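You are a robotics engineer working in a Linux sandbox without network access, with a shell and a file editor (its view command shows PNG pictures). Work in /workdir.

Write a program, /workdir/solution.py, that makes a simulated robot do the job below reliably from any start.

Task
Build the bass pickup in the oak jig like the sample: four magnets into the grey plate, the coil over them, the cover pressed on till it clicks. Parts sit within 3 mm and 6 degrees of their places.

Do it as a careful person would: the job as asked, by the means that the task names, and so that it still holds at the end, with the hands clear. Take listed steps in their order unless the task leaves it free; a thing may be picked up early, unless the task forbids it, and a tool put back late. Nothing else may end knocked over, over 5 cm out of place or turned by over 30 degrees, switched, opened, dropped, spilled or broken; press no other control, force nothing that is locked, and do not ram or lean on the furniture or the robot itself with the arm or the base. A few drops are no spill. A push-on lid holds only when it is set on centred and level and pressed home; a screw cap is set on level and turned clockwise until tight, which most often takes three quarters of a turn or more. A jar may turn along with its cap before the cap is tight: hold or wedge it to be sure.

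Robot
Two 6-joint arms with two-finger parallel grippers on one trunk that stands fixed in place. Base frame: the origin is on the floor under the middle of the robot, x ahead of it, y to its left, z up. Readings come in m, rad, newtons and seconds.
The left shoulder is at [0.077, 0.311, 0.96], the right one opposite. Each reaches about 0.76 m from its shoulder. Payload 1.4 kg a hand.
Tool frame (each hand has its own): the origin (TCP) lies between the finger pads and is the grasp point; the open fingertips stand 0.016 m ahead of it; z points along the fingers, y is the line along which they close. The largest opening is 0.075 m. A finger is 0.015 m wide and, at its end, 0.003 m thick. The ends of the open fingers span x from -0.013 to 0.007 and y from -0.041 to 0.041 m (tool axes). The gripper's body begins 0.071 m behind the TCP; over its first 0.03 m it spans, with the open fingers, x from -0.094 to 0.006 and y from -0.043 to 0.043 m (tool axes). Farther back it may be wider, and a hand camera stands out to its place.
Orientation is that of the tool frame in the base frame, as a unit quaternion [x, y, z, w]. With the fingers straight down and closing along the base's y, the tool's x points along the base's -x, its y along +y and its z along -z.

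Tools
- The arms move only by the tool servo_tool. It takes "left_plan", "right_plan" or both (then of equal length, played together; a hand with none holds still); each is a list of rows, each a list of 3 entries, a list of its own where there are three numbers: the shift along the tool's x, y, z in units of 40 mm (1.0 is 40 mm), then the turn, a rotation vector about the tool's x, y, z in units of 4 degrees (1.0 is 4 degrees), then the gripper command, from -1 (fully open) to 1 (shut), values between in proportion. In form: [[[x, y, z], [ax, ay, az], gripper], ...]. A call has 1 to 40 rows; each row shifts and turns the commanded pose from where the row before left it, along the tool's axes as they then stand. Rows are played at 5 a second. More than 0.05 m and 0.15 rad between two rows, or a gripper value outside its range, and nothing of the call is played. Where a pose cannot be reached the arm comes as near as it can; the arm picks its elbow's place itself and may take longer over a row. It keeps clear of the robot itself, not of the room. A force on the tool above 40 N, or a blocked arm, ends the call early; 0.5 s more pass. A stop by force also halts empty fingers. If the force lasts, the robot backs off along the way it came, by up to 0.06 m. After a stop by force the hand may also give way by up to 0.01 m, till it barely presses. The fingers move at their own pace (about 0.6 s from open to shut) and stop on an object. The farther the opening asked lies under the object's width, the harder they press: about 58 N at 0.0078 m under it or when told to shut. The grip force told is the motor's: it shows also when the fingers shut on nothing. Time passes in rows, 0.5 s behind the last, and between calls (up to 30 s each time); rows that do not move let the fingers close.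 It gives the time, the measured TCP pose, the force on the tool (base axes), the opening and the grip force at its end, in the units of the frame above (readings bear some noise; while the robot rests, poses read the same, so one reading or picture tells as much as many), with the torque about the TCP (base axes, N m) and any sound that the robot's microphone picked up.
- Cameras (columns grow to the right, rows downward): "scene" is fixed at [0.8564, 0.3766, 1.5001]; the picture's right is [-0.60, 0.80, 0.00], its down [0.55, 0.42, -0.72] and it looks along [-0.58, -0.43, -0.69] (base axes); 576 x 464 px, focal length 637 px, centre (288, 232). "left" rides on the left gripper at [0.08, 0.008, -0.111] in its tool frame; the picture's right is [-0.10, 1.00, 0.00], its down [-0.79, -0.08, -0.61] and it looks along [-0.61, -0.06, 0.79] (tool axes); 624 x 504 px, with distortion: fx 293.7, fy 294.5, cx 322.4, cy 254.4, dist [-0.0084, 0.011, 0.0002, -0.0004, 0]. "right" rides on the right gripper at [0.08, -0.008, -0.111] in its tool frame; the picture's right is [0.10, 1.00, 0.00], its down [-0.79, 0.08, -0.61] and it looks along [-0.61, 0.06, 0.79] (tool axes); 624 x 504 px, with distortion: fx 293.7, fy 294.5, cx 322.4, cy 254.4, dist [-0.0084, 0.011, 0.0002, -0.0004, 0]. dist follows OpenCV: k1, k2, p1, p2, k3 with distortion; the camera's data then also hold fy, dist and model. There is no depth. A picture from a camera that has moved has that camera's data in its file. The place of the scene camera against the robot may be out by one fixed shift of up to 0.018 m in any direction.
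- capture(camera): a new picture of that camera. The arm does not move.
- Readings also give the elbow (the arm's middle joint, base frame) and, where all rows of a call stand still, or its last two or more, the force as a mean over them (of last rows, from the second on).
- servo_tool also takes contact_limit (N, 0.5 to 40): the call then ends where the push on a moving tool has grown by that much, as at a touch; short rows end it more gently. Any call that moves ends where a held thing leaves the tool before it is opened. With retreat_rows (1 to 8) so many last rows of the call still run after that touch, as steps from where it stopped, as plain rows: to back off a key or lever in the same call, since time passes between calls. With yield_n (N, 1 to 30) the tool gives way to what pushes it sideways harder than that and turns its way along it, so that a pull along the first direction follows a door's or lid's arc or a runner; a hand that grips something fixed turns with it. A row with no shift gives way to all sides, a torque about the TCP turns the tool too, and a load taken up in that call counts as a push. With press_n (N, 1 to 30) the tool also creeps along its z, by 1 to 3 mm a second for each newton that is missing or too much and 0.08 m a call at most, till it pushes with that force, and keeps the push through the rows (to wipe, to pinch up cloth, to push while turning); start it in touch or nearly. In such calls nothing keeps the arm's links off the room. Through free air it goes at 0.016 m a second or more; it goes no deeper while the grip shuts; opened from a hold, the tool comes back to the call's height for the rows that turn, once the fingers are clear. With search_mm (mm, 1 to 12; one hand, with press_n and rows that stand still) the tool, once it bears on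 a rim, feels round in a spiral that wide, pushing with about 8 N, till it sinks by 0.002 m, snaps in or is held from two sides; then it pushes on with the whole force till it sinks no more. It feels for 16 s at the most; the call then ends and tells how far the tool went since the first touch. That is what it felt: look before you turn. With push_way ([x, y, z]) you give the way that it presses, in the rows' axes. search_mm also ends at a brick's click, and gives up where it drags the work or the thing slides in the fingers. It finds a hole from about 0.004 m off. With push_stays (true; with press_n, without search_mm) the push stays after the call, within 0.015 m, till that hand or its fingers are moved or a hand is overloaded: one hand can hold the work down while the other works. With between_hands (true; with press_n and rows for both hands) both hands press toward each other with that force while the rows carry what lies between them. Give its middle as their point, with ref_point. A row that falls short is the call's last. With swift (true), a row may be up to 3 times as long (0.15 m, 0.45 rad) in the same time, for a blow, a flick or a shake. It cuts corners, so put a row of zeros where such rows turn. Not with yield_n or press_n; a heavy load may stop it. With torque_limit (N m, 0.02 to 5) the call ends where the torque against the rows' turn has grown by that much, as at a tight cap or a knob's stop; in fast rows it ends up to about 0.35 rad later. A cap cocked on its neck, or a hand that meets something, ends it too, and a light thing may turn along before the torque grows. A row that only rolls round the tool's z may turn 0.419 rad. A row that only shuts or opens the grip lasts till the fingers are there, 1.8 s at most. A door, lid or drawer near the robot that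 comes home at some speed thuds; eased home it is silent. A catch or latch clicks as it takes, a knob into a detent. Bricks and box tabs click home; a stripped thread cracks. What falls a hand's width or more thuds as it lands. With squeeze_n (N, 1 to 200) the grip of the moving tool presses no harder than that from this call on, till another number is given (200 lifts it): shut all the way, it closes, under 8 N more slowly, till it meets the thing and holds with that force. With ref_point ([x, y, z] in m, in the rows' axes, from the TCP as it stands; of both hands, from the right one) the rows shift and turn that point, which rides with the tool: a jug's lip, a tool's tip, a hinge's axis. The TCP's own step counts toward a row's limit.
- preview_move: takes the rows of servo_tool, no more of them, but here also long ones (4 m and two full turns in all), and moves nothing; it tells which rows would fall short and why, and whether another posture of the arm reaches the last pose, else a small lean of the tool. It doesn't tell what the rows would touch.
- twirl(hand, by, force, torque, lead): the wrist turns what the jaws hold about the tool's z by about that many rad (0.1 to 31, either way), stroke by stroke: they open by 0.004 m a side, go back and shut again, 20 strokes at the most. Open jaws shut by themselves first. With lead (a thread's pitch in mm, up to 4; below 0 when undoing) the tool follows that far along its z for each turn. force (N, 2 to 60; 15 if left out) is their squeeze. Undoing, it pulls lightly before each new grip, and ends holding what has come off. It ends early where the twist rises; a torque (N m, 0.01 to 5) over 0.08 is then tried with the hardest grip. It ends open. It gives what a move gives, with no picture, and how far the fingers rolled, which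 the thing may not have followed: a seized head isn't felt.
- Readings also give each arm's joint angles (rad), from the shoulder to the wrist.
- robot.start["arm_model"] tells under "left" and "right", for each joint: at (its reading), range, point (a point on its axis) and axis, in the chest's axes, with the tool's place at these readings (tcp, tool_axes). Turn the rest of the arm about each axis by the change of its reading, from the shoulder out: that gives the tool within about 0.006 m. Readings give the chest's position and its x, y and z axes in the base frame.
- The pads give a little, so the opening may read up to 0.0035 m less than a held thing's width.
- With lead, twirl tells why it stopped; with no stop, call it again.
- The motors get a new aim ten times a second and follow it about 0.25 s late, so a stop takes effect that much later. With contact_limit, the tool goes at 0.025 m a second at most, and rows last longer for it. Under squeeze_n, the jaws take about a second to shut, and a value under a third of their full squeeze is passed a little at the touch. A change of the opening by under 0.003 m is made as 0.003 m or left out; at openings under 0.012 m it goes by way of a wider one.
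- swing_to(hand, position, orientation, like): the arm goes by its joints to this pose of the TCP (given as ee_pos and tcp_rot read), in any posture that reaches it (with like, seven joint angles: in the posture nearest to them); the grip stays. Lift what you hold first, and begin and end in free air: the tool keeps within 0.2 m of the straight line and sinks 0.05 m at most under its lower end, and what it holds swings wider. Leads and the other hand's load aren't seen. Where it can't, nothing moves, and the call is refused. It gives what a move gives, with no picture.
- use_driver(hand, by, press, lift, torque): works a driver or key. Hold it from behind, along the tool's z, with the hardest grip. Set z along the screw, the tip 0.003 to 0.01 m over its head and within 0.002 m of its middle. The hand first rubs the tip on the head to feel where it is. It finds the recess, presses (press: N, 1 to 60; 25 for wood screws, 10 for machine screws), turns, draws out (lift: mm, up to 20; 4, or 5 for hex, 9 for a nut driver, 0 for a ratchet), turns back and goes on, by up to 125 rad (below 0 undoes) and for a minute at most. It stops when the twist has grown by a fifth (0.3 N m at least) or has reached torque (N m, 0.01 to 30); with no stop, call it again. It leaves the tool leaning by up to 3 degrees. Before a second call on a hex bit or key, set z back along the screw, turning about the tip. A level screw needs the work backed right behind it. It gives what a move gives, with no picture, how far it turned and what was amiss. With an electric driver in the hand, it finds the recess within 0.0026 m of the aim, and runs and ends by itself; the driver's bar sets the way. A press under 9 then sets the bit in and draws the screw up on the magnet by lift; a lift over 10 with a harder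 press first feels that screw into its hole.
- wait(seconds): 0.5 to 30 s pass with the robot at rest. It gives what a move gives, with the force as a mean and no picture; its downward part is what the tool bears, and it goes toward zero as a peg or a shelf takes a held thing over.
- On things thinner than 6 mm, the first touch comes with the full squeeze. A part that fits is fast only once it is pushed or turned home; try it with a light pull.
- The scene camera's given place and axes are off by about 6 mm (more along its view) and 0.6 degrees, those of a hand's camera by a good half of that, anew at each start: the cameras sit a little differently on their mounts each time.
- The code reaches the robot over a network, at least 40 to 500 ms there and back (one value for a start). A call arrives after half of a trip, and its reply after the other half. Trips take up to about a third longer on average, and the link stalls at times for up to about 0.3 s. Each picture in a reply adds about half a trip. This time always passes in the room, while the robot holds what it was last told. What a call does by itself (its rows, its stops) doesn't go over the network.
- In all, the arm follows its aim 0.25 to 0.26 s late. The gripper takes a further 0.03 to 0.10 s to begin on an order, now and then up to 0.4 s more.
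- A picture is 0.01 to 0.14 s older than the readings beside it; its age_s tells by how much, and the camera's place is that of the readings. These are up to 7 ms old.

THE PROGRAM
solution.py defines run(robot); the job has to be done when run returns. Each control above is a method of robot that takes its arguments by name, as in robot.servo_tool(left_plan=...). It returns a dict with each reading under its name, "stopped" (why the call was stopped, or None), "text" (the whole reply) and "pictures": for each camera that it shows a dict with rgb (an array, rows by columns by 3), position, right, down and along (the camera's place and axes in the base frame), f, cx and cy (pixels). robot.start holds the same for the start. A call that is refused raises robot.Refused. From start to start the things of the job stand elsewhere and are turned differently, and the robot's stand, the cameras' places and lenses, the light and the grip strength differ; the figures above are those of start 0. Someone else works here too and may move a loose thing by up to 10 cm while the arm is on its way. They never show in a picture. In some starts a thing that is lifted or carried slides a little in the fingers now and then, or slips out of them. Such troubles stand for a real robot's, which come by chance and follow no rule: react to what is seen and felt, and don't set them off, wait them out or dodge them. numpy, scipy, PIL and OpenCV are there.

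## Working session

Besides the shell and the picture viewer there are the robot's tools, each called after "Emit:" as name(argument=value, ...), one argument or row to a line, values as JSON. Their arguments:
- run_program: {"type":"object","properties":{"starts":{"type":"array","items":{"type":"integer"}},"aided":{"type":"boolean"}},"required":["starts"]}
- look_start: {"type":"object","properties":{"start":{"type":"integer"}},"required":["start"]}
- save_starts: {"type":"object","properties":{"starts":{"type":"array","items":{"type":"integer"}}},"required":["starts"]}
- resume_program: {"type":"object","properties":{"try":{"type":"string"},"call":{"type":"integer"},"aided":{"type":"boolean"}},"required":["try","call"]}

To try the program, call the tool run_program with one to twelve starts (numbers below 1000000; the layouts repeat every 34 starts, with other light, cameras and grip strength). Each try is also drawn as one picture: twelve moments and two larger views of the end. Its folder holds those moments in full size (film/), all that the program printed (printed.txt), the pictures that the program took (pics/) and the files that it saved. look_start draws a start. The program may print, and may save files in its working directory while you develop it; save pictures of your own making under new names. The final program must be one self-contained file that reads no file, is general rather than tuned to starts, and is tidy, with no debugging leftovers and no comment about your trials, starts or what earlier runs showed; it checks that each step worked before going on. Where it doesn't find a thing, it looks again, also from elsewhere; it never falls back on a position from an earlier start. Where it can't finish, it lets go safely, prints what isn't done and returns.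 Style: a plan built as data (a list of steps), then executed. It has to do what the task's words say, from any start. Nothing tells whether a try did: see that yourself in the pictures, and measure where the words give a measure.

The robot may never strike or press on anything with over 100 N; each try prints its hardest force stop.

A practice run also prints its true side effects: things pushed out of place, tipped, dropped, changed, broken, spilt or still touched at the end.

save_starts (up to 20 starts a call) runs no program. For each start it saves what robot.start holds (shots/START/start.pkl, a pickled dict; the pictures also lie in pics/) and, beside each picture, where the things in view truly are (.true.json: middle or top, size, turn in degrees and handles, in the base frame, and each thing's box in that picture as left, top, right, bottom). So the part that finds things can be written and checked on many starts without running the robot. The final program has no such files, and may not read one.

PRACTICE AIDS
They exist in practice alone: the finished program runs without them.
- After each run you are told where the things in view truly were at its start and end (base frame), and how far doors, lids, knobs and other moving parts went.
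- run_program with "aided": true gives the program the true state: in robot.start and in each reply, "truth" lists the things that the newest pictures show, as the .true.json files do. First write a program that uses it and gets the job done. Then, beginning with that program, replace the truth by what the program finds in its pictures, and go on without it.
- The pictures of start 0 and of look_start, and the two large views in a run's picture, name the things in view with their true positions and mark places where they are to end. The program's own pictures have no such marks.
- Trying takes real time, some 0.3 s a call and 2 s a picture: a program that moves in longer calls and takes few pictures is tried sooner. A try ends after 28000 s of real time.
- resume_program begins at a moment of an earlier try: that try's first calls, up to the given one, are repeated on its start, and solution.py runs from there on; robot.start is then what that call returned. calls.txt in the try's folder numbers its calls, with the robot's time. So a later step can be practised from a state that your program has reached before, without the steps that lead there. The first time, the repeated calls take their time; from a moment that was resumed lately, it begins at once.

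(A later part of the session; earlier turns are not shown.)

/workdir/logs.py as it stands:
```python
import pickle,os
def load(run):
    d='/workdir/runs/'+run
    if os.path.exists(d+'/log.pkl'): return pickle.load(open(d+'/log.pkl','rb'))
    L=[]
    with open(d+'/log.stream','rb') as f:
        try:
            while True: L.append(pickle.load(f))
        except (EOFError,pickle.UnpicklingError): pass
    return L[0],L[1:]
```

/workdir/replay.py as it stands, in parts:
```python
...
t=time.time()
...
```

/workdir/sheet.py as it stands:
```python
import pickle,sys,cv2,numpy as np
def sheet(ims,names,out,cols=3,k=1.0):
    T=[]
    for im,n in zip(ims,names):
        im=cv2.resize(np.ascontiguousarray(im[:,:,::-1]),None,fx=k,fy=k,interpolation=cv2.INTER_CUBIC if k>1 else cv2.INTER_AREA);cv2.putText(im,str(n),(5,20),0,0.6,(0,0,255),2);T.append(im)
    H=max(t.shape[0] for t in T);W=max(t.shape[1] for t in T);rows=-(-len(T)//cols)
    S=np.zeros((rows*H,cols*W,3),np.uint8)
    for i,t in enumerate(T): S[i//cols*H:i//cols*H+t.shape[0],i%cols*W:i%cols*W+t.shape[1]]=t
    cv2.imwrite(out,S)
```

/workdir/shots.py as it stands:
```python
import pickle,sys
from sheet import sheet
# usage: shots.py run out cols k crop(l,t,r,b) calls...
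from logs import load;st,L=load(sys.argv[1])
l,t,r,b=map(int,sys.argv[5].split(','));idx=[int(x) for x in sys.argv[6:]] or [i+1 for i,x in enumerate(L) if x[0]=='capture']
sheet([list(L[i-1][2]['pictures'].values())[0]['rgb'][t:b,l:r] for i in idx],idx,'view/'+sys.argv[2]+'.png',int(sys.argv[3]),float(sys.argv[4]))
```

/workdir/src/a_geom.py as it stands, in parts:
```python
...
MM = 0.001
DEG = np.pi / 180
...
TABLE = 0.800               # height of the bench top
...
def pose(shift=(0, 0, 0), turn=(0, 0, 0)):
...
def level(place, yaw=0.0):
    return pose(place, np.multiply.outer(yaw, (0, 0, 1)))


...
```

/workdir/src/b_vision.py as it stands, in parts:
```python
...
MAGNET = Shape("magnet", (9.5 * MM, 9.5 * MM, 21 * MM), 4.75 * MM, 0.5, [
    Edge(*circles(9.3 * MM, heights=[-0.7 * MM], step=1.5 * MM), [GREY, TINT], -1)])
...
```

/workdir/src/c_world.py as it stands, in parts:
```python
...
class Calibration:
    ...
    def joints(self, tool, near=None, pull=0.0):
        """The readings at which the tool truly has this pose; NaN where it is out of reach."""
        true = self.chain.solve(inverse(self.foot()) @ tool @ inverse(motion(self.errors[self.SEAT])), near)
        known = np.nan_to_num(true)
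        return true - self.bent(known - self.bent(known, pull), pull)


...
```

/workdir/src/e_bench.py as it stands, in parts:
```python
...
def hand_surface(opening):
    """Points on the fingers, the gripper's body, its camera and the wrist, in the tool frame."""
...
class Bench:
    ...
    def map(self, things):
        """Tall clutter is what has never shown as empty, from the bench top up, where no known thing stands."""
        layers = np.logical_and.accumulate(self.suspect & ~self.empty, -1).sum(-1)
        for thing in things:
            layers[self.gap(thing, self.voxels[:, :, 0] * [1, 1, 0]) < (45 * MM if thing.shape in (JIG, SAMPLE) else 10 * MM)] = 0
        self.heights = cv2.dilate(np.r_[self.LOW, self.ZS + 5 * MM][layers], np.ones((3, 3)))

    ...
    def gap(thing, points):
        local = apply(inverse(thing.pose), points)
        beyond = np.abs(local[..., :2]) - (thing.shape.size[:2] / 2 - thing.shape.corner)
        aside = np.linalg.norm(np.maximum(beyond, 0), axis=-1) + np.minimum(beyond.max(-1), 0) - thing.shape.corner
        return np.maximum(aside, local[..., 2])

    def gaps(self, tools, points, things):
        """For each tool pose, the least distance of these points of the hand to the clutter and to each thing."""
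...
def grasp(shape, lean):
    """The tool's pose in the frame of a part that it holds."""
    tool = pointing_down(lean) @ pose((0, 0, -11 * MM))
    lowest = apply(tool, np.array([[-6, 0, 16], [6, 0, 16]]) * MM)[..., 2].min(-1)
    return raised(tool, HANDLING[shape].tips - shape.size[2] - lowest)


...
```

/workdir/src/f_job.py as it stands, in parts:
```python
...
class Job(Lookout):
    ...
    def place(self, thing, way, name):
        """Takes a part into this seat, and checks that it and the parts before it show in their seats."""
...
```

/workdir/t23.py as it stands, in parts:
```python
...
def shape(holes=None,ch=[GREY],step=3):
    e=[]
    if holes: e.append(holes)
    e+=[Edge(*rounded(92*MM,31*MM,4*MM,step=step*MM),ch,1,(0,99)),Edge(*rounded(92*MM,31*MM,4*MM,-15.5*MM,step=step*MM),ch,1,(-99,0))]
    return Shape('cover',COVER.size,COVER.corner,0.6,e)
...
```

```bash
cd /workdir && cat src/d_arm.py src/e_bench.py
```

```text
# ---------------------------------------------------------------- one arm with its camera

class Arm:
    """Moves one arm through true poses, allowing for its calibration and for the friction in its joints."""

    FRICTION = np.array([4, 18, 12, 13, 10, 6]) * 1e-3     # how far a joint trails its command
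    STIFFNESS = np.array([80, 80, 80, 10, 10, 10])         # newton metres for each radian that it trails
    MOST_GIVE = np.array([1, 1, 1, 1, 2, 2]) * 0.18        # trailing by more counts as being blocked

    def __init__(self, robot, hand):
        self.robot, self.hand = robot, hand
        self.chain = Chain(robot.start["arm_model"][hand], np.array(robot.start["chest position"]))
        self.heard = ""             # all sounds so far
        self.load = None
        self.take(robot.start)
        told = pose(robot.start[hand + "_ee_pos"], Rotation.from_quat(robot.start[hand + "_tcp_rot"]).as_rotvec())
        self.told_mount = inverse(told) @ Picture(robot.start["pictures"][hand]).told
        self.calibration = Calibration(self.chain, self.told_mount)
        self.aim = self.chain.solve(told, self.joints)      # the joint angles last commanded
        self.lead = np.outer((-0.8, 0.8), self.FRICTION)    # command minus outcome, turning back and forth
        self.grip = WIDE
        self.way = np.ones(6)       # which way each joint turned in the last descent
        self.finger_sightings = []

    def take(self, reply):
        self.reply = reply
        self.heard += str(reply.get("heard", ""))
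        self.joints = np.array(reply[self.hand + "_joint angles"])[Chain.USED]
        self.opening = reply[self.hand + "_opening"]
        self.stray = np.zeros(6)
        if self.load and abs(self.opening - self.load.shape.size[1]) > 4 * MM:
            name, self.load = self.load.shape.name, None
            self.relax()
            raise Trouble(f"the {name} is not in the fingers")
        return reply

    @property
    def pull(self):
        return np.clip((self.joints - self.aim) / self.FRICTION * 2, -1, 1)

    @property
    def tool(self):
        return self.calibration.tool(self.joints, self.pull) @ motion(self.stray)

    def row(self, six):
        return [(six[3:] / 0.04).tolist(), (six[:3] / (4 * DEG)).tolist(), float(1 - 2 * self.grip / WIDE)]

    def play(self, path=(), grip=None, rest=0, pace=1.0, **options):
        """Commands these joint angles in turn, then rests for some rows."""
        self.grip = self.grip if grip is None else grip
        stations = [self.aim]
        for goal in np.clip(np.reshape(path, (-1, 6)), self.chain.low + 0.005, self.chain.high - 0.005):
            start = stations[-1]
            poses = self.chain.forward(np.linspace(start, goal, 9))
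            steps = as_six(inverse(poses[:-1]) @ poses[1:]) * 8
            size = max(np.linalg.norm(steps[:, :3], axis=1).max() / 0.12, np.linalg.norm(steps[:, 3:], axis=1).max() / 0.035)
            stations += list(np.linspace(start, goal, int(size / pace) + 2)[1:])
        poses = self.chain.forward(np.array(stations + stations[-1:] * rest))
        rows = [self.row(six) for six in as_six(inverse(poses[:-1]) @ poses[1:])]
        for first in range(0, len(rows), 40):
            reply = self.take(self.robot.servo_tool(**{self.hand + "_plan": rows[first:first + 40]}, **options))
            if reply["stopped"] or any("out of reach" in key for key in reply):
                self.relax()
                raise Trouble(f"the {self.hand} arm was stopped on its way")
        self.aim = stations[-1]

    def swing(self, joints):
        """Commands joint angles outright, which also ends any doubt about what was last commanded."""
        target = self.chain.forward(joints)
        self.take(self.robot.swing_to(hand=self.hand, position=target[:3, 3].tolist(),
                                      orientation=Rotation.from_matrix(target[:3, :3]).as_quat().tolist(),
                                      like=np.insert(joints, 2, 0).tolist()))
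        self.aim = joints

    def along(self, tools):
        path = self.calibration.joints(tools)
        if not np.isfinite(path).all():
            raise Trouble(f"the {self.hand} arm cannot reach that far")
        return path

    def leads(self, way):
        return np.where(way > 0, self.lead[1], self.lead[0])

    def descend(self, target, height=20 * MM):
        """Comes straight down onto a pose with every joint already pulling its way."""
        path = self.along(raised(target, np.linspace(height, 0, 5)))
        self.way = np.where(path[-1] >= path[0], 1, -1)
        slack = np.clip(0.012 - np.abs(path[-1] - path[0]), 0.003, 0.006)
        self.play([path[0] + self.leads(-self.way) - self.way * slack], rest=1)
        self.play(path + self.leads(self.way), rest=2)

    def sink(self, depth, lag=3 * MM):
        """Creeps on downward after a descent, till something holds the tool back by that lag."""
        start, aim = self.calibration.tool(self.joints), self.aim
        depths = np.linspace(0, depth, int(1.5 * depth / lag) + 2)
        path = self.along(raised(start, -depths))
        for joints, depth in zip(path[1:], depths[1:]):
            self.play([aim + joints - path[0]], rest=1)
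            say('    sink %.1f lag %.1f' % (depth * 1000, (self.calibration.tool(self.joints)[2, 3] - start[2, 3] + depth) * 1000))  # DEV
            if self.calibration.tool(self.joints)[2, 3] - (start[2, 3] - depth) > lag:
                return

    def learn(self, target, share):
        """Notes by how much the joints have missed the target of the last descent."""
        goal, reached = self.along(np.array([target, self.tool]))
        self.lead[(self.way > 0).astype(int), np.arange(6)] += share * np.clip(goal - reached, -0.03, 0.03)

    def rise(self, height):
        """Goes straight up by that much, or as far as the arm reaches."""
        path = self.calibration.joints(raised(self.tool, np.linspace(0, height, 6)), self.joints)
        path = path[np.logical_and.accumulate(self.chain.room(path, 0.5) > min(0, self.chain.room(self.joints, 0.5) - 0.01))]
        if len(path) > 1:
            way = np.clip((path[-1] - path[0]) / 0.015, -1, 1)
            self.play(path + np.abs(way) * self.leads(way), rest=1)

    def relax(self):
        """Stops pushing on whatever the hand touches."""
        self.swing(self.joints)

    def give(self, joints, point, force):
        """By how much the joints trail their commands under a push at a point of the tool, both in its axes."""
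        wrench = np.concatenate([np.cross(point, force), force], -1)
        return (wrench[..., None, :] @ self.chain.jacobian(joints)[1])[..., 0, :] / self.STIFFNESS

    def press(self, point, force):
        """Pushes with this force, in the axes of the bench, at a point of the tool that is in touch already."""
        goal = self.joints + self.give(self.joints, point, force @ self.tool[:3, :3])
        self.play(np.linspace(self.aim, goal, 5)[1:], rest=3)

    def look(self, loose=1.0):
        picture = Picture(self.robot.capture(camera=self.hand)["pictures"][self.hand])
        self.block(picture)
        return View(picture, self.calibration, self.joints, self.pull, loose)

    def block(self, picture):
        finger = np.vstack([FINGER, FINGER_ROOT]) + [0, self.opening / 2, 0]
        seen = inverse(self.calibration.mount)
        picture.blocked = picture.hidden([apply(seen, finger[part] * [1, side, 1]) for side in (1, -1)
                                          for part in ([0, 1, 3, 4, 5], [1, 2, 5, 6, 7, 8, 9])], 3)
        picture.blocked[PALM_ROW:] = 1

    def find_fingers(self, picture):
        """Refines where the camera sits from the outline of the fingers in its picture."""
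        shape, told = fingers(self.opening), inverse(self.told_mount)
        picture.blocked[:] = 0
        mask = picture.hidden([])
        frame = inverse(self.calibration.mount)
        if not self.finger_sightings:
            pixels, across, _, _ = picture.outline(shape, told, mask)
            side, depth = np.arange(-10, 10.1, 0.5) * MM, np.arange(-12, 12.1, 3) * MM
            tries = pose(list(itertools.product(side, side, depth))) @ told
            pixels = picture.project(apply(tries, shape.points))
            shade = np.log(picture.channels[..., BLUE] + 20)
            rise = picture.sample(shade, pixels + 1.5 * across) - picture.sample(shade, pixels - 1.5 * across)
            frame = tries[np.tanh(rise / 0.2).mean(1).argmax()]
        doubt = np.array([0.005] * 3 + [3 * MM] * 3)
        sighting = picture.fit(shape, frame, doubt, mask, faint=2.5)
        if sighting.found > shape.proof:
            self.finger_sightings.append(sighting)
            slopes = [np.diag(1 / doubt)] + [s.slope for s in self.finger_sightings]
            goals = [np.zeros(6)] + [s.slope @ as_six(inverse(told) @ s.pose) - s.misfit for s in self.finger_sightings]
            self.calibration.mount = inverse(told @ motion(np.linalg.lstsq(np.vstack(slopes), np.concatenate(goals), rcond=None)[0]))
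        self.block(picture)


# ---------------------------------------------------------------- room to move

def hand_surface(opening):
    """Points on the fingers, the gripper's body, its camera and the wrist, in the tool frame."""
    points = []
    for z in (16, 12, 8, 3, -3, -9, -15, -22, -29, -36, -43, -50, -57, -64):
        back = np.interp(z, (-64, -29, 8, 16), (-94, -45, -13, -6))
        thick = np.interp(z, (-60, -12, 16), (27, 7.5, 3))
        for x in np.linspace(back, 6.5, 4 if z > -20 else 2):
            points += [(x, side * (opening / 2 / MM + y), z) for side in (1, -1) for y in (0, thick / 2, thick)]
    points += itertools.product((-94, -45, 6), np.linspace(-43, 43, 11), (-71, -101))
    points += itertools.product((62, 98), (-24, -8, 8, 24), (-95, -130))
    points += itertools.product((-78, -8), (-35, 0, 35), (-130, -170))
    return np.array(points) * MM


class Bench:
    """Knows how near a point is to the things on the bench, and to tall clutter."""

    CELL = 10 * MM
    XS, YS = np.arange(0.2, 0.85, CELL), np.arange(-0.5, 0.5, CELL)
    ZS = TABLE + np.arange(35, 106, 10) * MM
    LOW = TABLE + 13 * MM       # flat clutter is not mapped: only the fingertips go below this

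    def __init__(self):
        self.voxels = np.stack(np.meshgrid(self.XS, self.YS, self.ZS, indexing="ij"), -1)
        self.suspect = np.zeros(self.voxels.shape[:3], bool)
        self.empty = np.zeros(self.voxels.shape[:3], bool)
        self.heights = np.full(self.voxels.shape[:2], self.LOW)

    def carve(self, view):
        """Space through which the bare bench top shows is empty."""
        picture, mask = view.picture, view.picture.hidden([])
        grey, warm = (cv2.blur(picture.channels[..., channel], (3, 3)) for channel in (GREY, WARM))
        clutter = cv2.dilate(((warm > 0.22 * (grey + 20)) | (grey > 225)).astype(np.uint8), np.ones((5, 5)))
        points = apply(inverse(view.camera), self.voxels.reshape(len(self.XS), -1, 3))
        pixels = picture.project(points)
        seen = (picture.sample(mask, pixels, 1, cv2.INTER_NEAREST) == 0) & (points[..., 2] > 0.05)
        hit = picture.sample(clutter, pixels, 0, cv2.INTER_NEAREST) > 0
        self.suspect |= (seen & hit).reshape(self.empty.shape)
        self.empty |= (seen & ~hit).reshape(self.empty.shape)

    def map(self, things):
        """Tall clutter is what has never shown as empty, from the bench top up, where no known thing stands."""
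        layers = np.logical_and.accumulate(self.suspect & ~self.empty, -1).sum(-1)
        for thing in things:
            layers[self.gap(thing, self.voxels[:, :, 0] * [1, 1, 0]) < (45 * MM if thing.shape in (JIG, SAMPLE) else 10 * MM)] = 0
        self.heights = cv2.dilate(np.r_[self.LOW, self.ZS + 5 * MM][layers], np.ones((3, 3)))

    @staticmethod
    def gap(thing, points):
        local = apply(inverse(thing.pose), points)
        beyond = np.abs(local[..., :2]) - (thing.shape.size[:2] / 2 - thing.shape.corner)
        aside = np.linalg.norm(np.maximum(beyond, 0), axis=-1) + np.minimum(beyond.max(-1), 0) - thing.shape.corner
        return np.maximum(aside, local[..., 2])

    def gaps(self, tools, points, things):
        """For each tool pose, the least distance of these points of the hand to the clutter and to each thing."""
        placed = apply(tools, points)
        rows = np.clip(np.round((placed[..., 0] - self.XS[0]) / self.CELL).astype(int), 0, len(self.XS) - 1)
        columns = np.clip(np.round((placed[..., 1] - self.YS[0]) / self.CELL).astype(int), 0, len(self.YS) - 1)
        ground = self.heights[rows, columns]
        ground[(ground == self.LOW) & (np.linalg.norm(points[:, [0, 2]], axis=1) < 50 * MM)] = TABLE - 5 * MM
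        return np.stack([(placed[..., 2] - ground).min(-1)] + [self.gap(thing, placed).min(-1) for thing in things], -1)


# ---------------------------------------------------------------- choosing how to hold a part

@dataclass
class Handling:
    """How one kind of part is held and put in."""
    leans: np.ndarray           # leans of the hand worth trying
    tilts: tuple                # by how many degrees the part may be tilted, for the sake of reach
    tips: float                 # height of the fingertips over the part's foot
    plays: tuple                # how much wider than the part the fingers may open
    entry: float                # height over its seat at which it first has to fit
    hover: float                # and at which it is aimed
    urge: float                 # how far the soft arm is urged on when the part meets something


HANDLING = {
    MAGNET: Handling(np.arange(-40, 31, 5) * DEG, (0,), 9.5 * MM, (14 * MM, 9 * MM, 6 * MM), HOLE_DEPTH, 10 * MM, 3.5 * MM),
    COIL: Handling(np.arange(-40, 41, 5) * DEG, (0, 4, -4, 8, -8), 3 * MM, (14 * MM, 8 * MM), 15.5 * MM, 24 * MM, 2 * MM),
    COVER: Handling(np.arange(-40, 41, 5) * DEG, (0, 4, -4, 8, -8), 5 * MM, (14 * MM, 8 * MM), 12 * MM, 18 * MM, 2.5 * MM),
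}


def grasp(shape, lean):
    """The tool's pose in the frame of a part that it holds."""
    tool = pointing_down(lean) @ pose((0, 0, -11 * MM))
    lowest = apply(tool, np.array([[-6, 0, 16], [6, 0, 16]]) * MM)[..., 2].min(-1)
    return raised(tool, HANDLING[shape].tips - shape.size[2] - lowest)


@dataclass
class Posture:
    """One way for a hand to stand at a part."""
    cost: float
    turn: np.ndarray            # from the part's own frame to the one in which it is held
    opening: float


def postures(arm, bench, things, shape, frame, grasps):
    """For each grasp, the easiest posture in which this arm has the part at that frame."""
    yaws = np.arange(0, 360, 10 if shape.round else 180) * DEG
    yaw, tilt = (grid.ravel() for grid in np.meshgrid(yaws, np.array(HANDLING[shape].tilts) * DEG))
    foot = pose((0, 0, -shape.size[2]))
    turns = raised(foot @ level((0, 0, 0), yaw) @ pose(turn=np.outer(tilt, (1, 0, 0))) @ inverse(foot), np.abs(tilt) * shape.size[1] / 2)
    tools = frame @ turns @ grasps[:, None]
    room = np.minimum(*(arm.chain.room(arm.calibration.joints(raised(tools, height))) + allowance
                        for height, allowance in ((0, 0), (28 * MM, 0.03))))
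    things = [thing for thing in things if thing.top > frame[2, 3] - shape.size[2] + HOLE_DEPTH + 1 * MM]
    plays = HANDLING[shape].plays
    costs = np.full(room.shape + (len(plays),), np.inf)
    fine = room > 0.03
    for index, play in enumerate(plays):
        gaps = bench.gaps(tools[fine], hand_surface(shape.size[1] + play), things)
        cramped = 3 * np.sum((1 - np.minimum(gaps / (9 * MM), 1)) ** 2, -1) + 0.4 * index
        costs[fine, index] = np.where(gaps.min(-1) > 1 * MM, cramped, np.inf)
    costs += (3 * (1 - np.minimum(room / 0.3, 1)) ** 2 - 0.2 * np.minimum(room, 0.6) + (tilt / (7 * DEG)) ** 2)[..., None]
    best = [np.unravel_index(cost.argmin(), cost.shape) for cost in costs]
    return [Posture(cost[i, j], turns[i], shape.size[1] + plays[j]) for cost, (i, j) in zip(costs, best)]


@dataclass
class Transfer:
    """One way to take a part from one place to another."""
    cost: float
    arm: Arm
    grasp: np.ndarray
    take: Posture
    put: Posture


@dataclass
class Load:
    """A part in the fingers."""
    shape: Shape
    seat: np.ndarray            # its pose in the tool frame
```

```bash
cd /workdir && cat replay.py | head -60; ls -d */ | head -30; ls runs 2>/dev/null | tail -8; cat rpt.sh
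```

```text
import sys,pickle,os,time,runpy
run=sys.argv[1];sys.path.insert(0,'/workdir');from logs import load;st,L=load(run)
class End(BaseException): pass
class Fake:
    class Refused(Exception): pass
    start=st;i=0
    def __getattr__(s,name):
        def call(**kw):
            if s.i>=len(L) or (len(sys.argv)>2 and s.i>=int(sys.argv[2])): raise End('log ends')
            n,k,r=L[s.i];s.i+=1
            if n!=name: raise End(f'diverged at {s.i}: {n} vs {name}')
            if isinstance(r,str): raise s.Refused(r)
            return r
        return call
RP='/workdir/rp'+os.environ.get('RP','');os.makedirs(RP,exist_ok=True);os.chdir(RP)
if os.path.exists('say.txt'): os.remove('say.txt')
G={'__name__':'sol'};exec(compile(open('/workdir/solution.py').read(),'/workdir/solution.py','exec'),G)
JOBS=[]
_i=G['Job'].__init__
def init(s,r): _i(s,r);JOBS.append(s)
G['Job'].__init__=init
LAST=[];_ob=G["Lookout"].observe
def ob(s,*a,**k):
    v=_ob(s,*a,**k);LAST.append(v);del LAST[:-6];return v
G["Lookout"].observe=ob
t=time.time()
try: G['_run'](G['Tap'](Fake()))
except End as e: print(e)
except G['Trouble'] as e: print('Trouble',e)
print('cpu',round(time.time()-t,1));job=JOBS[0]
if len(sys.argv)>3: globals().update({k:v for k,v in G.items() if not k.startswith('__')});exec(open('/workdir/'+sys.argv[3]).read())
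__pycache__/
old/
pics/
rp/
rpA/
rpB/
runs/
shots/
src/
start0/
view/
032_start220
032_start222
033_start218
033_start221
033_start222
033_start223
033_start226
033_start228
#!/bin/sh
# short report of a batch: rpt.sh 027
cd /workdir
for d in runs/$1_start*; do
  echo "== $d $(grep -c '^   #' $d/say.txt) calls; $(grep -c 'REJECTED' $d/say.txt) rejected; snap $(grep -c 'heard: snap' $d/say.txt); pecks $(grep -c '  over seat [-0-9]' $d/say.txt)"
  grep "^FIT\|cover off\|^relay\|^TROUBLE\|Error\|^press option" $d/say.txt | sed 's/np.float64//g' | cut -c1-${2:-110}
  grep "  press " $d/say.txt | tail -1
done
```

```bash
cd /workdir && grep -n "^FIT\|^direct\|^relay\|TROUBLE\|^STEP" runs/033_start223/say.txt | cut -c1-150; grep -c '^   #' runs/033_start223/say.txt; grep -n -B3 "^TROUBLE" runs/033_start223/say.txt | head -12 | cut -c1-160; ls runs/033_start223 | head -20
```

```text
1:STEP find the jig and the parts
122:STEP set magnet 1 into the plate
123:direct [0.05, 0.07, inf, 0.08]
124:FIT magnet 0 right cost 0.05 -0.11 -0.07 lean 10 yaws 130 133 tilt 0 0 0.0235 0.0235
208:STEP set magnet 2 into the plate
209:direct [0.0, inf, 0.09]
210:FIT magnet 1 right cost 0.00 -0.11 -0.05 lean -10 yaws 40 83 tilt 0 0 0.0235 0.0235
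291:STEP set magnet 3 into the plate
292:direct [inf, 0.09]
293:FIT magnet 2 right cost 0.09 -0.07 -0.06 lean -15 yaws 40 92 tilt 0 0 0.0235 0.0235
377:STEP set magnet 4 into the plate
378:direct [inf]
379:relay inf 0.08549098115652226 [ 0.38 -0.01  0.82]
380:TROUBLE neither arm can bring the magnet to the jig
409:STEP set magnet 4 into the plate
410:direct [inf]
411:relay inf 0.36226781987598927 [ 0.38 -0.01  0.82]
412:TROUBLE neither arm can bring the magnet to the jig
441:STEP set magnet 4 into the plate
442:direct [inf]
443:relay inf 0.4603190581844334 [ 0.38 -0.01  0.82]
444:TROUBLE neither arm can bring the magnet to the jig
473:STEP set magnet 4 into the plate
474:direct [inf]
475:relay inf 0.4729157480566838 [ 0.38 -0.01  0.82]
476:TROUBLE neither arm can bring the magnet to the jig
185
377-STEP set magnet 4 into the plate
378-direct [inf]
379-relay inf 0.08549098115652226 [ 0.38 -0.01  0.82]
380:TROUBLE neither arm can bring the magnet to the jig
--
409-STEP set magnet 4 into the plate
410-direct [inf]
411-relay inf 0.36226781987598927 [ 0.38 -0.01  0.82]
412:TROUBLE neither arm can bring the magnet to the jig
--
441-STEP set magnet 4 into the plate
442-direct [inf]
calls.txt
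film
film.png
log.stream
pics
printed.txt
say.txt
solution.py
```

```bash
cd /workdir && grep "^   #" runs/033_start223/say.txt | sed -n '150,153p' | cut -c1-150; cat > q1.py <<'EOF'
print([(t.shape.name, (t.place*[57.3,1000,1000]).round(1).tolist()) for t in job.things])
m=[t for t in job.loose if t.shape is MAGNET][0]
job.bench.map(job.things)
H=job.bench.heights
i,j=int(round((m.place[1]-0.2)/0.01)),int(round((m.place[2]+0.5)/0.01))
print(((H[i-8:i+9,j-8:j+9]-TABLE)*1000).round().astype(int))
for o in job.things: print(o.shape.name, job.bench.gap(o, m.pose[None,:3,3]*[1,1,0])*1000)
EOF
python3 replay.py 033_start223 155 q1.py; grep TRUE runs/033_start223/say.txt | head -1 | cut -c1-900
```

```text
   #150 t=333.6 servo r 30  [0.4836, -0.1481, 0.8893] F [1.1, 1.1, 1.1] op 0.0201 0.0 
   #151 capture right
   #152 t=342.1 swing r 0  [0.4836, -0.1484, 0.889] F [6.8, 0.8, 0.4] op 0.0201 0.0 
   #153 t=343.8 servo r 4  [0.4833, -0.1478, 0.8888] F [2.0, -0.1, 0.4] op 0.0201 0.2 
neither arm can bring the magnet to the jig
log ends
cpu 42.7
[('jig', [92.5, 490.5, -81.8]), ('sample', [92.4, 503.9, -231.5]), ('coil', [80.2, 467.8, 125.7]), ('cover', [102.5, 352.8, -143.3]), ('magnet', [0.0, 484.3, -7.8]), ('magnet', [92.7, 491.3, -109.9]), ('magnet', [92.5, 490.4, -91.5]), ('magnet', [92.5, 490.2, -72.7])]
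[[13 13 13 13 13 13 13 13 13 13 13 13 13 13 13 13 13]
 [13 13 13 13 13 13 13 13 13 13 13 13 13 13 13 13 13]
 [13 13 13 13 13 13 13 13 13 13 13 13 13 13 13 13 13]
 [13 13 13 13 13 13 13 13 13 13 13 13 13 13 13 13 13]
 [13 13 13 13 13 13 13 13 13 13 13 13 13 13 13 13 13]
 [13 13 13 13 13 13 13 13 13 13 13 13 13 13 13 13 13]
 [13 13 13 13 13 13 13 13 13 13 13 13 13 13 13 13 13]
 [13 13 13 13 13 13 13 13 13 13 13 13 13 13 13 13 13]
 [13 13 13 13 13 13 13 13 13 13 13 13 13 13 13 13 13]
 [13 13 13 13 13 13 13 13 13 13 13 13 13 13 13 13 13]
 [13 13 13 13 13 13 13 13 13 13 13 13 13 13 13 13 13]
 [13 13 13 13 13 13 13 13 13 13 13 13 13 13 13 13 13]
 [13 13 13 13 13 13 13 13 13 13 13 13 13 13 13 13 13]
 [13 13 13 13 13 13 13 13 13 13 13 13 13 13 13 13 13]
 [13 13 13 13 13 13 13 13 13 13 13 13 13 13 13 13 13]
 [13 13 13 13 13 13 13 13 13 13 13 13 13 13 13 13 13]
 [13 13 13 13 13 13 13 13 13 13 13 13 13 13 13 13 13]]
jig [9.15]
sample [175.34]
coil [92.91]
cover [154.68]
magnet [-4.75]
magnet [97.56]
magnet [79.2]
magnet [60.4]
     TRUE coil [471, 108, 806] y-102 t0 cover [345, -155, 808] y-80 t0 magnet [392, -102, 810] y75 t0 magnet [401, -30, 810] y174 t0 magnet [434, 25, 810] y127 t0 magnet [482, -26, 810] y161 t0 plate [485, -100, 817] y-90 t0
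```

View /workdir/runs/033_start223/film.png

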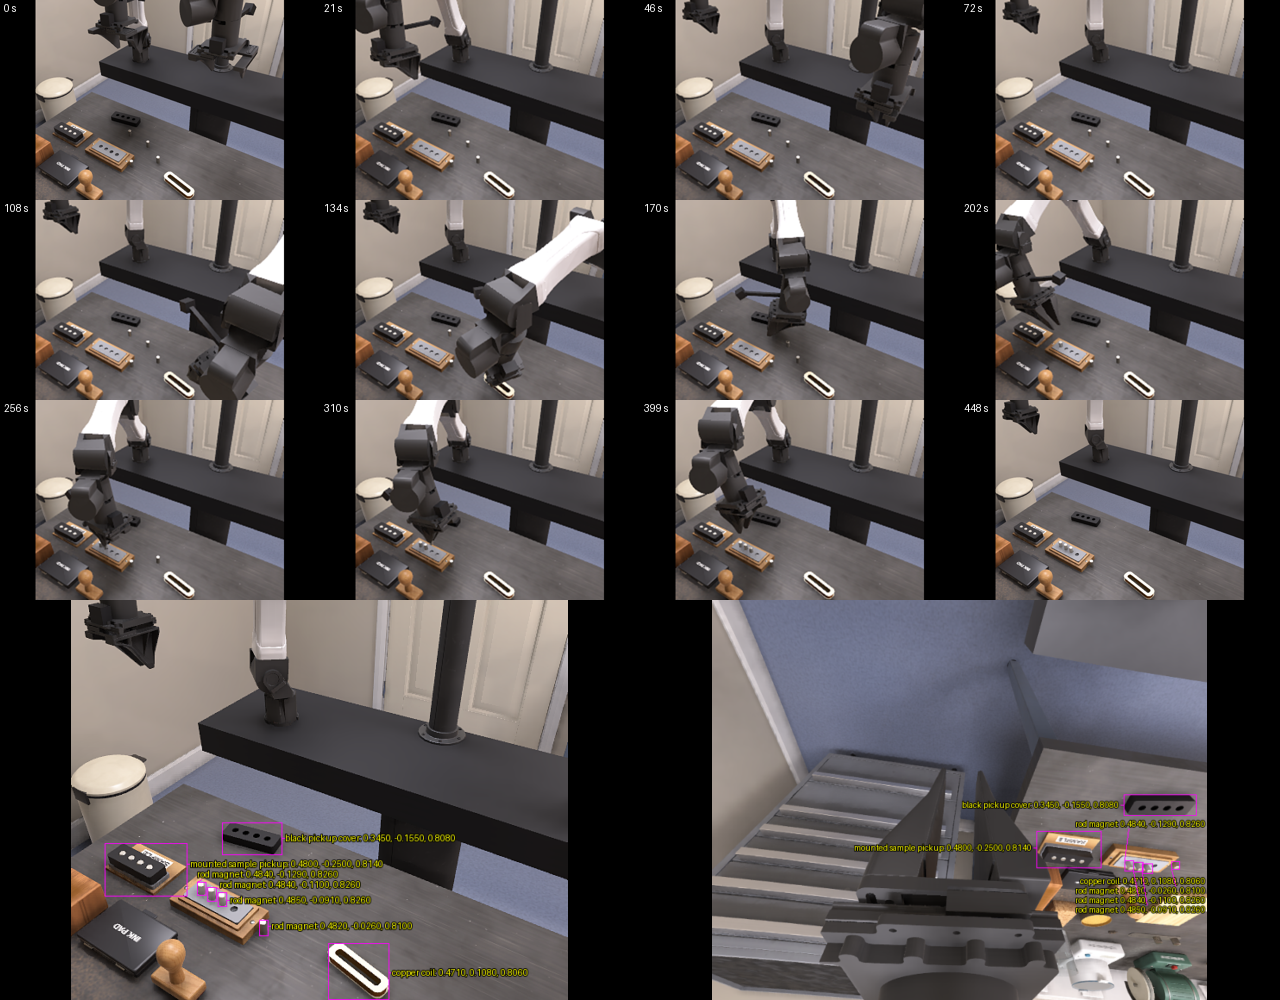

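```bash
cd /workdir && cat src/a_geom.py | sed -n 1,60p; sed -n 1,110p src/b_vision.py
```

```text
"""Builds the bass pickup in its jig: four magnets into the plate, the coil over them, the cover on top.

The arms read their own pose only roughly, so every picture of a hand camera is used twice: to place
the parts and to refine a model of that arm's errors.  Lengths are in metres, angles in radians, poses
are 4 x 4 matrices, and small motions are (turn, shift) six-vectors.
"""
import functools
import itertools
from collections import Counter
from dataclasses import dataclass, replace
from typing import Callable

import cv2
import numpy as np
from scipy.spatial.transform import Rotation

MM = 0.001
DEG = np.pi / 180
HANDS = ("right", "left")
TABLE = 0.800               # height of the bench top
PLATE = TABLE + 21 * MM     # height of the grey plate's face
PITCH = 19 * MM             # from hole to hole
HOLES = (np.arange(4) - 1.5) * PITCH
HOLE_DEPTH = 5 * MM
PROUD = 1.5 * MM            # how far the cover stands above its seat till it is pressed home
WIDE = 75 * MM              # largest opening of the fingers
RETRIES = 3                 # how often a step that failed is tried again


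class Trouble(Exception):
    """A step did not work out."""


# ---------------------------------------------------------------- geometry

def pose(shift=(0, 0, 0), turn=(0, 0, 0)):
    shift, turn = np.broadcast_arrays(np.asarray(shift, float), np.asarray(turn, float))
    out = np.zeros(shift.shape[:-1] + (4, 4))
    out[..., :3, :3] = Rotation.from_rotvec(turn.reshape(-1, 3).copy()).as_matrix().reshape(turn.shape + (3,))
    out[..., :3, 3] = shift
    out[..., 3, 3] = 1
    return out


def motion(six):
    return pose(six[..., 3:], six[..., :3])


def as_six(frame):
    turn = Rotation.from_matrix(frame[..., :3, :3].reshape(-1, 3, 3)).as_rotvec()
    return np.concatenate([turn.reshape(frame.shape[:-2] + (3,)), frame[..., :3, 3]], -1)


def inverse(frame):
    return np.linalg.inv(frame)


def apply(frame, points):
    return points @ np.swapaxes(frame[..., :3, :3], -1, -2) + frame[..., None, :3, 3]


# ---------------------------------------------------------------- shapes and pictures

GREY, BLUE, WARM, TINT = range(4)


@dataclass
class Edge:
    """A line of points where one of these colour channels steps; sign is that of the step along the normals, 0 for either."""
    points: np.ndarray
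    normals: np.ndarray
    channels: list
    sign: int
    slant: tuple = (-99, 99)    # it shows to rays that cross it outward by so much for each unit that they fall


def rounded(length, width, radius, z=0.0, x=0.0, step=3 * MM):
    """Points and outward normals round a level rectangle with round corners."""
    points, normals = [], []
    half = np.array([length, width]) / 2 - radius
    for quarter, corner in enumerate(half * [[1, 1], [-1, 1], [-1, -1], [1, -1]]):
        count = max(4, int(2 * radius / step)) if radius > 3.5 * MM else 0
        for angle in (quarter + (np.arange(count) + 0.5) / max(count, 1)) * np.pi / 2:
            normals.append([np.cos(angle), np.sin(angle)])
            points.append(corner)
        normal = np.array([-np.sin(quarter * np.pi / 2), np.cos(quarter * np.pi / 2)])
        side = 2 * half[quarter % 2]
        count = int(side / step)
        for run in (np.arange(count) + 0.5) / max(count, 1) * side:
            normals.append(normal)
            points.append(corner + run * np.array([-normal[1], normal[0]]))
    normals = np.pad(normals, ((0, 0), (0, 1)))
    return np.pad(points, ((0, 0), (0, 1))) + radius * normals + [x, 0, z], normals


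def circles(diameter, places=(0,), heights=(0,), step=3 * MM):
    rings = [rounded(diameter, diameter, diameter / 2, z, x, step) for x in places for z in heights]
    return np.vstack([ring[0] for ring in rings]), np.vstack([ring[1] for ring in rings])


class Shape:
    """A kind of thing.  Its frame lies in the middle of its top, x along its length, z up."""

    def __init__(self, name, size, corner, proof, edges):
        self.name, self.size, self.corner = name, np.array(size), corner
        self.proof = proof      # the share of its outline that has to show
        self.round = size[0] == size[1]
        counts = [len(edge.points) for edge in edges]
        self.points = np.vstack([edge.points for edge in edges])
        self.normals = np.vstack([edge.normals for edge in edges])
        self.edges = edges
        self.line = np.repeat(range(len(edges)), counts)
        self.sign = np.repeat([edge.sign for edge in edges], counts)
        self.uses = np.repeat([np.isin(range(4), edge.channels) for edge in edges], counts, axis=0)
        self.slant = np.repeat([edge.slant for edge in edges], counts, axis=0).T
        self.shell = np.vstack([rounded(size[0], size[1], corner, z)[0] for z in (0, -size[2])])


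JIG = Shape("jig", (130 * MM, 56 * MM, 21 * MM), 3 * MM, 0.65, [
    Edge(*circles(10.2 * MM, HOLES), [GREY], 1),
    Edge(*rounded(96 * MM, 34 * MM, 3 * MM), [BLUE], -1),
    Edge(*rounded(130 * MM, 56 * MM, 3 * MM, -7.3 * MM, step=4 * MM), [WARM], -1, (0, 0.9)),
    Edge(*rounded(130 * MM, 56 * MM, 3 * MM, -20.5 * MM, step=4 * MM), [WARM], -1, (-99, 0))])
SAMPLE = Shape("sample", (98 * MM, 38 * MM, 29 * MM), 3 * MM, 0.8, [
    Edge(*circles(9.2 * MM, HOLES), [GREY], -1)])
MAGNET = Shape("magnet", (9.5 * MM, 9.5 * MM, 21 * MM), 4.75 * MM, 0.5, [
    Edge(*circles(9.3 * MM, heights=[-0.7 * MM], step=1.5 * MM), [GREY, TINT], -1)])
COIL = Shape("coil", (85 * MM, 25 * MM, 12 * MM), 10 * MM, 0.65, [
    Edge(*rounded(85 * MM, 25 * MM, 10 * MM), [BLUE], -1),
    Edge(*rounded(68 * MM, 11 * MM, 4 * MM), [BLUE], 1)])
COVER = Shape("cover", (92 * MM, 31 * MM, 15.5 * MM), 4 * MM, 0.8, [
    Edge(*circles(10.4 * MM, HOLES), [GREY], 1),
    Edge(*rounded(92 * MM, 31 * MM, 4 * MM, step=5 * MM), [GREY], 0, (0, 99)),
    Edge(*rounded(92 * MM, 31 * MM, 4 * MM, -15.5 * MM, step=5 * MM), [GREY], 0, (-99, 0))])
COVER_IN_JIG = Shape("cover", COVER.size, COVER.corner, 0.5, [
    Edge(*circles(11.2 * MM, HOLES), [GREY], 1),
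    Edge(*rounded(92 * MM, 31 * MM, 4 * MM, step=4 * MM), [GREY, WARM], 1, (0, 99)),
    Edge(*rounded(92 * MM, 31 * MM, 4 * MM, -15.5 * MM, step=4 * MM), [GREY, WARM], 1, (-99, 0))])
COVER_PLAY = pose(np.array(list(itertools.product((0, -3, 3), (0, -2, 2), [0]))) * MM)     # where it may lie, from its seat

# Corners of one finger in the tool frame with the hand shut, and the lines that its camera sees of it.
FINGER = np.array([[6.15, 2.65, 15.86], [6.41, 7.43, -11.91], [6.85, 26.95, -59.9],
                   [4.81, 0.22, 16.39], [-8.83, -0.31, 11.37], [-44.02, 1.76, -28.8]]) * MM
FINGER_LINES = ((0, 1, 8), (1, 2, 16), (3, 0, 2), (4, 3, 3), (5, 4, 16))
FINGER_ROOT = np.array([[7, 0, -66], [7, 38, -66], [-60, 0, -60], [-60, 30, -60]]) * MM
PALM_ROW = 365              # below this row a hand camera sees only its own gripper


def fingers(opening):
    """The outline of both fingers as the camera on that hand sees it."""
    points, normals = [], []
    for side, (a, b, count) in itertools.product((1, -1), FINGER_LINES):
        start, end = (FINGER[[a, b]] + [0, opening / 2, 0]) * [1, side, 1]
        share = np.linspace(0.12, 0.88, count) if count > 2 else np.array([0.4, 0.6])
        normal = side * np.cross(end - start, start - [0.08, 0, -0.111])
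        points.append(start + np.outer(share, end - start))
        normals.append(np.tile(normal / np.linalg.norm(normal), (count, 1)))
    return Shape("fingers", (WIDE, WIDE / 2, WIDE), 0, 0.55, [Edge(np.vstack(points), np.vstack(normals), [BLUE], 1)])


@dataclass
class Sighting:
    """A shape fitted in a picture.  Moving it by a small motion m misfits by slope @ m + misfit."""
    pose: np.ndarray        # in the camera's frame
    slope: np.ndarray
    misfit: np.ndarray
    seen: float             # share of the outline that was in view
    found: float            # share of that which showed where it should
```

```bash
cd /workdir && cat > q1.py <<'EOF'
import pickle
m=[t for t in job.loose if t.shape is MAGNET][0]
job.bench.map(job.things)
others=[t for t in job.things if t is not m]
np.set_printoptions(linewidth=220,suppress=True)
leans=np.arange(-40,31,10)*DEG
for arm in job.arms:
    print(arm.hand)
    for yaw in np.array([-100,-90,-80,70,80,90,100,110])*DEG:
        tools=level((*m.place[1:],m.pose[2,3]),yaw)@grasp(MAGNET,leans)
        room=arm.chain.room(arm.calibration.joints(tools))
        g=job.bench.gaps(tools,hand_surface(MAGNET.size[1]+6*MM),others)
        print(round(yaw/DEG),room.round(2),(g.min(-1)*1000).round(1),g.argmin(-1))
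print([t.shape.name for t in others])
EOF
python3 replay.py 033_start223 155 q1.py
```

```text
neither arm can bring the magnet to the jig
log ends
cpu 43.4
right
-100 [-1.   -1.   -1.   -0.32 -0.26 -0.22 -0.2  -0.19] [-0.8 -0.7 -2.4 -2.6 -3.5 -4.8 -6.4 -5.9] [1 1 1 1 1 1 1 1]
-90 [-1.   -1.   -1.   -0.14 -0.08 -0.03  0.    0.02] [ 0.9 -0.1 -0.6 -0.9 -3.5 -4.7 -4.6 -5.9] [1 1 1 1 1 1 1 1]
-80 [-1.   -1.   -1.   -0.02  0.1   0.15  0.2   0.23] [ 0.  -0.3 -1.5 -1.8 -3.5 -4.8 -5.6 -5.9] [1 1 1 1 1 1 1 1]
70 [ 0.62  0.73  0.44 -0.02 -1.   -1.   -1.   -1.  ] [-1.9 -2.  -2.  -1.8 -1.5 -1.7 -2.2 -9.2] [1 1 1 1 1 1 1 0]
80 [ 0.52  0.65  0.39 -0.02 -1.   -1.   -1.   -1.  ] [-1.9 -0.5 -0.4 -0.2  0.2 -0.3 -0.8 -1.1] [1 1 1 1 1 1 1 1]
90 [ 0.44  0.55  0.33 -0.02 -1.   -1.   -1.   -1.  ] [-1.5 -0.5  0.5  1.2  2.1  1.4  0.9  0.6] [1 1 1 1 1 1 1 1]
100 [ 0.39  0.42  0.25 -0.02 -1.   -1.   -1.   -1.  ] [-1.9 -0.5  0.5  0.7  1.1  0.5 -0.  -0.3] [1 1 1 1 1 1 1 1]
110 [ 0.31  0.25  0.15 -0.02 -1.   -1.   -1.   -1.  ] [-1.9 -1.3 -1.3 -1.1 -0.7 -1.  -1.5 -1.8] [1 1 1 1 1 1 1 1]
left
-100 [-3.07 -3.09 -3.11 -3.15 -1.   -1.   -1.   -1.  ] [-0.8 -0.7 -2.4 -2.6 -3.5 -4.8 -6.4 -5.9] [1 1 1 1 1 1 1 1]
-90 [-3.29 -3.28 -3.3  -3.32 -1.   -1.   -1.   -1.  ] [ 0.9 -0.1 -0.6 -0.9 -3.5 -4.7 -4.6 -5.9] [1 1 1 1 1 1 1 1]
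-80 [ 0.56  0.61  0.32 -0.25 -1.   -1.   -1.   -1.  ] [ 0.  -0.3 -1.5 -1.8 -3.5 -4.8 -5.6 -5.9] [1 1 1 1 1 1 1 1]
70 [-1.   -1.   -1.   -1.    0.02  0.16  0.24  0.28] [-1.9 -2.  -2.  -1.8 -1.5 -1.7 -2.2 -9.2] [1 1 1 1 1 1 1 0]
80 [-1.   -1.   -1.   -1.    0.1   0.15  0.19  0.23] [-1.9 -0.5 -0.4 -0.2  0.2 -0.3 -0.8 -1.1] [1 1 1 1 1 1 1 1]
90 [-1.   -1.   -1.   -1.   -0.08 -0.04 -0.    0.01] [-1.5 -0.5  0.5  1.2  2.1  1.4  0.9  0.6] [1 1 1 1 1 1 1 1]
100 [-1.   -1.   -1.   -1.85 -1.9  -1.94 -1.96 -1.97] [-1.9 -0.5  0.5  0.7  1.1  0.5 -0.  -0.3] [1 1 1 1 1 1 1 1]
110 [-1.   -1.   -1.   -1.67 -1.71 -1.74 -1.76 -1.75] [-1.9 -1.3 -1.3 -1.1 -0.7 -1.  -1.5 -1.8] [1 1 1 1 1 1 1 1]
['jig', 'sample', 'coil', 'cover', 'magnet', 'magnet', 'magnet']
```

```bash
cd /workdir && grep "capture" runs/033_start223/say.txt | awk '{print $1}' | tr -d '#' | tr '\n' ' ' | cut -c1-300; python3 shots.py 033_start223 a 2 2.0 150,60,500,360 156 159 | tail -2
```

```text
6 8 10 12 16 18 20 22 24 26 30 32 34 38 40 42 44 46 48 52 54 56 59 62 67 70 76 81 83 87 89 93 96 99 104 107 113 118 120 122 124 126 129 132 137 140 146 151 156 158 160 165 167 169 174 176 178 180 Traceback (most recent call last):
  File "/workdir/shots.py", line 6, in <module>
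    sheet([list(L[i-1][2]['pictures'].values())[0]['rgb'][t:b,l:r] for i in idx],idx,'view/'+sys.argv[2]+'.png',int(sys.argv[3]),float(sys.argv[4]))
           ~~~~~~~~~~~~~~~~~~~~~~~~~~~~~~~~~~~~^^^
IndexError: list index out of range
```

```bash
cd /workdir && python3 shots.py 033_start223 a 2 2.0 150,40,500,340 156 158 160 122 | tail -2
```

```text
(no output)
```

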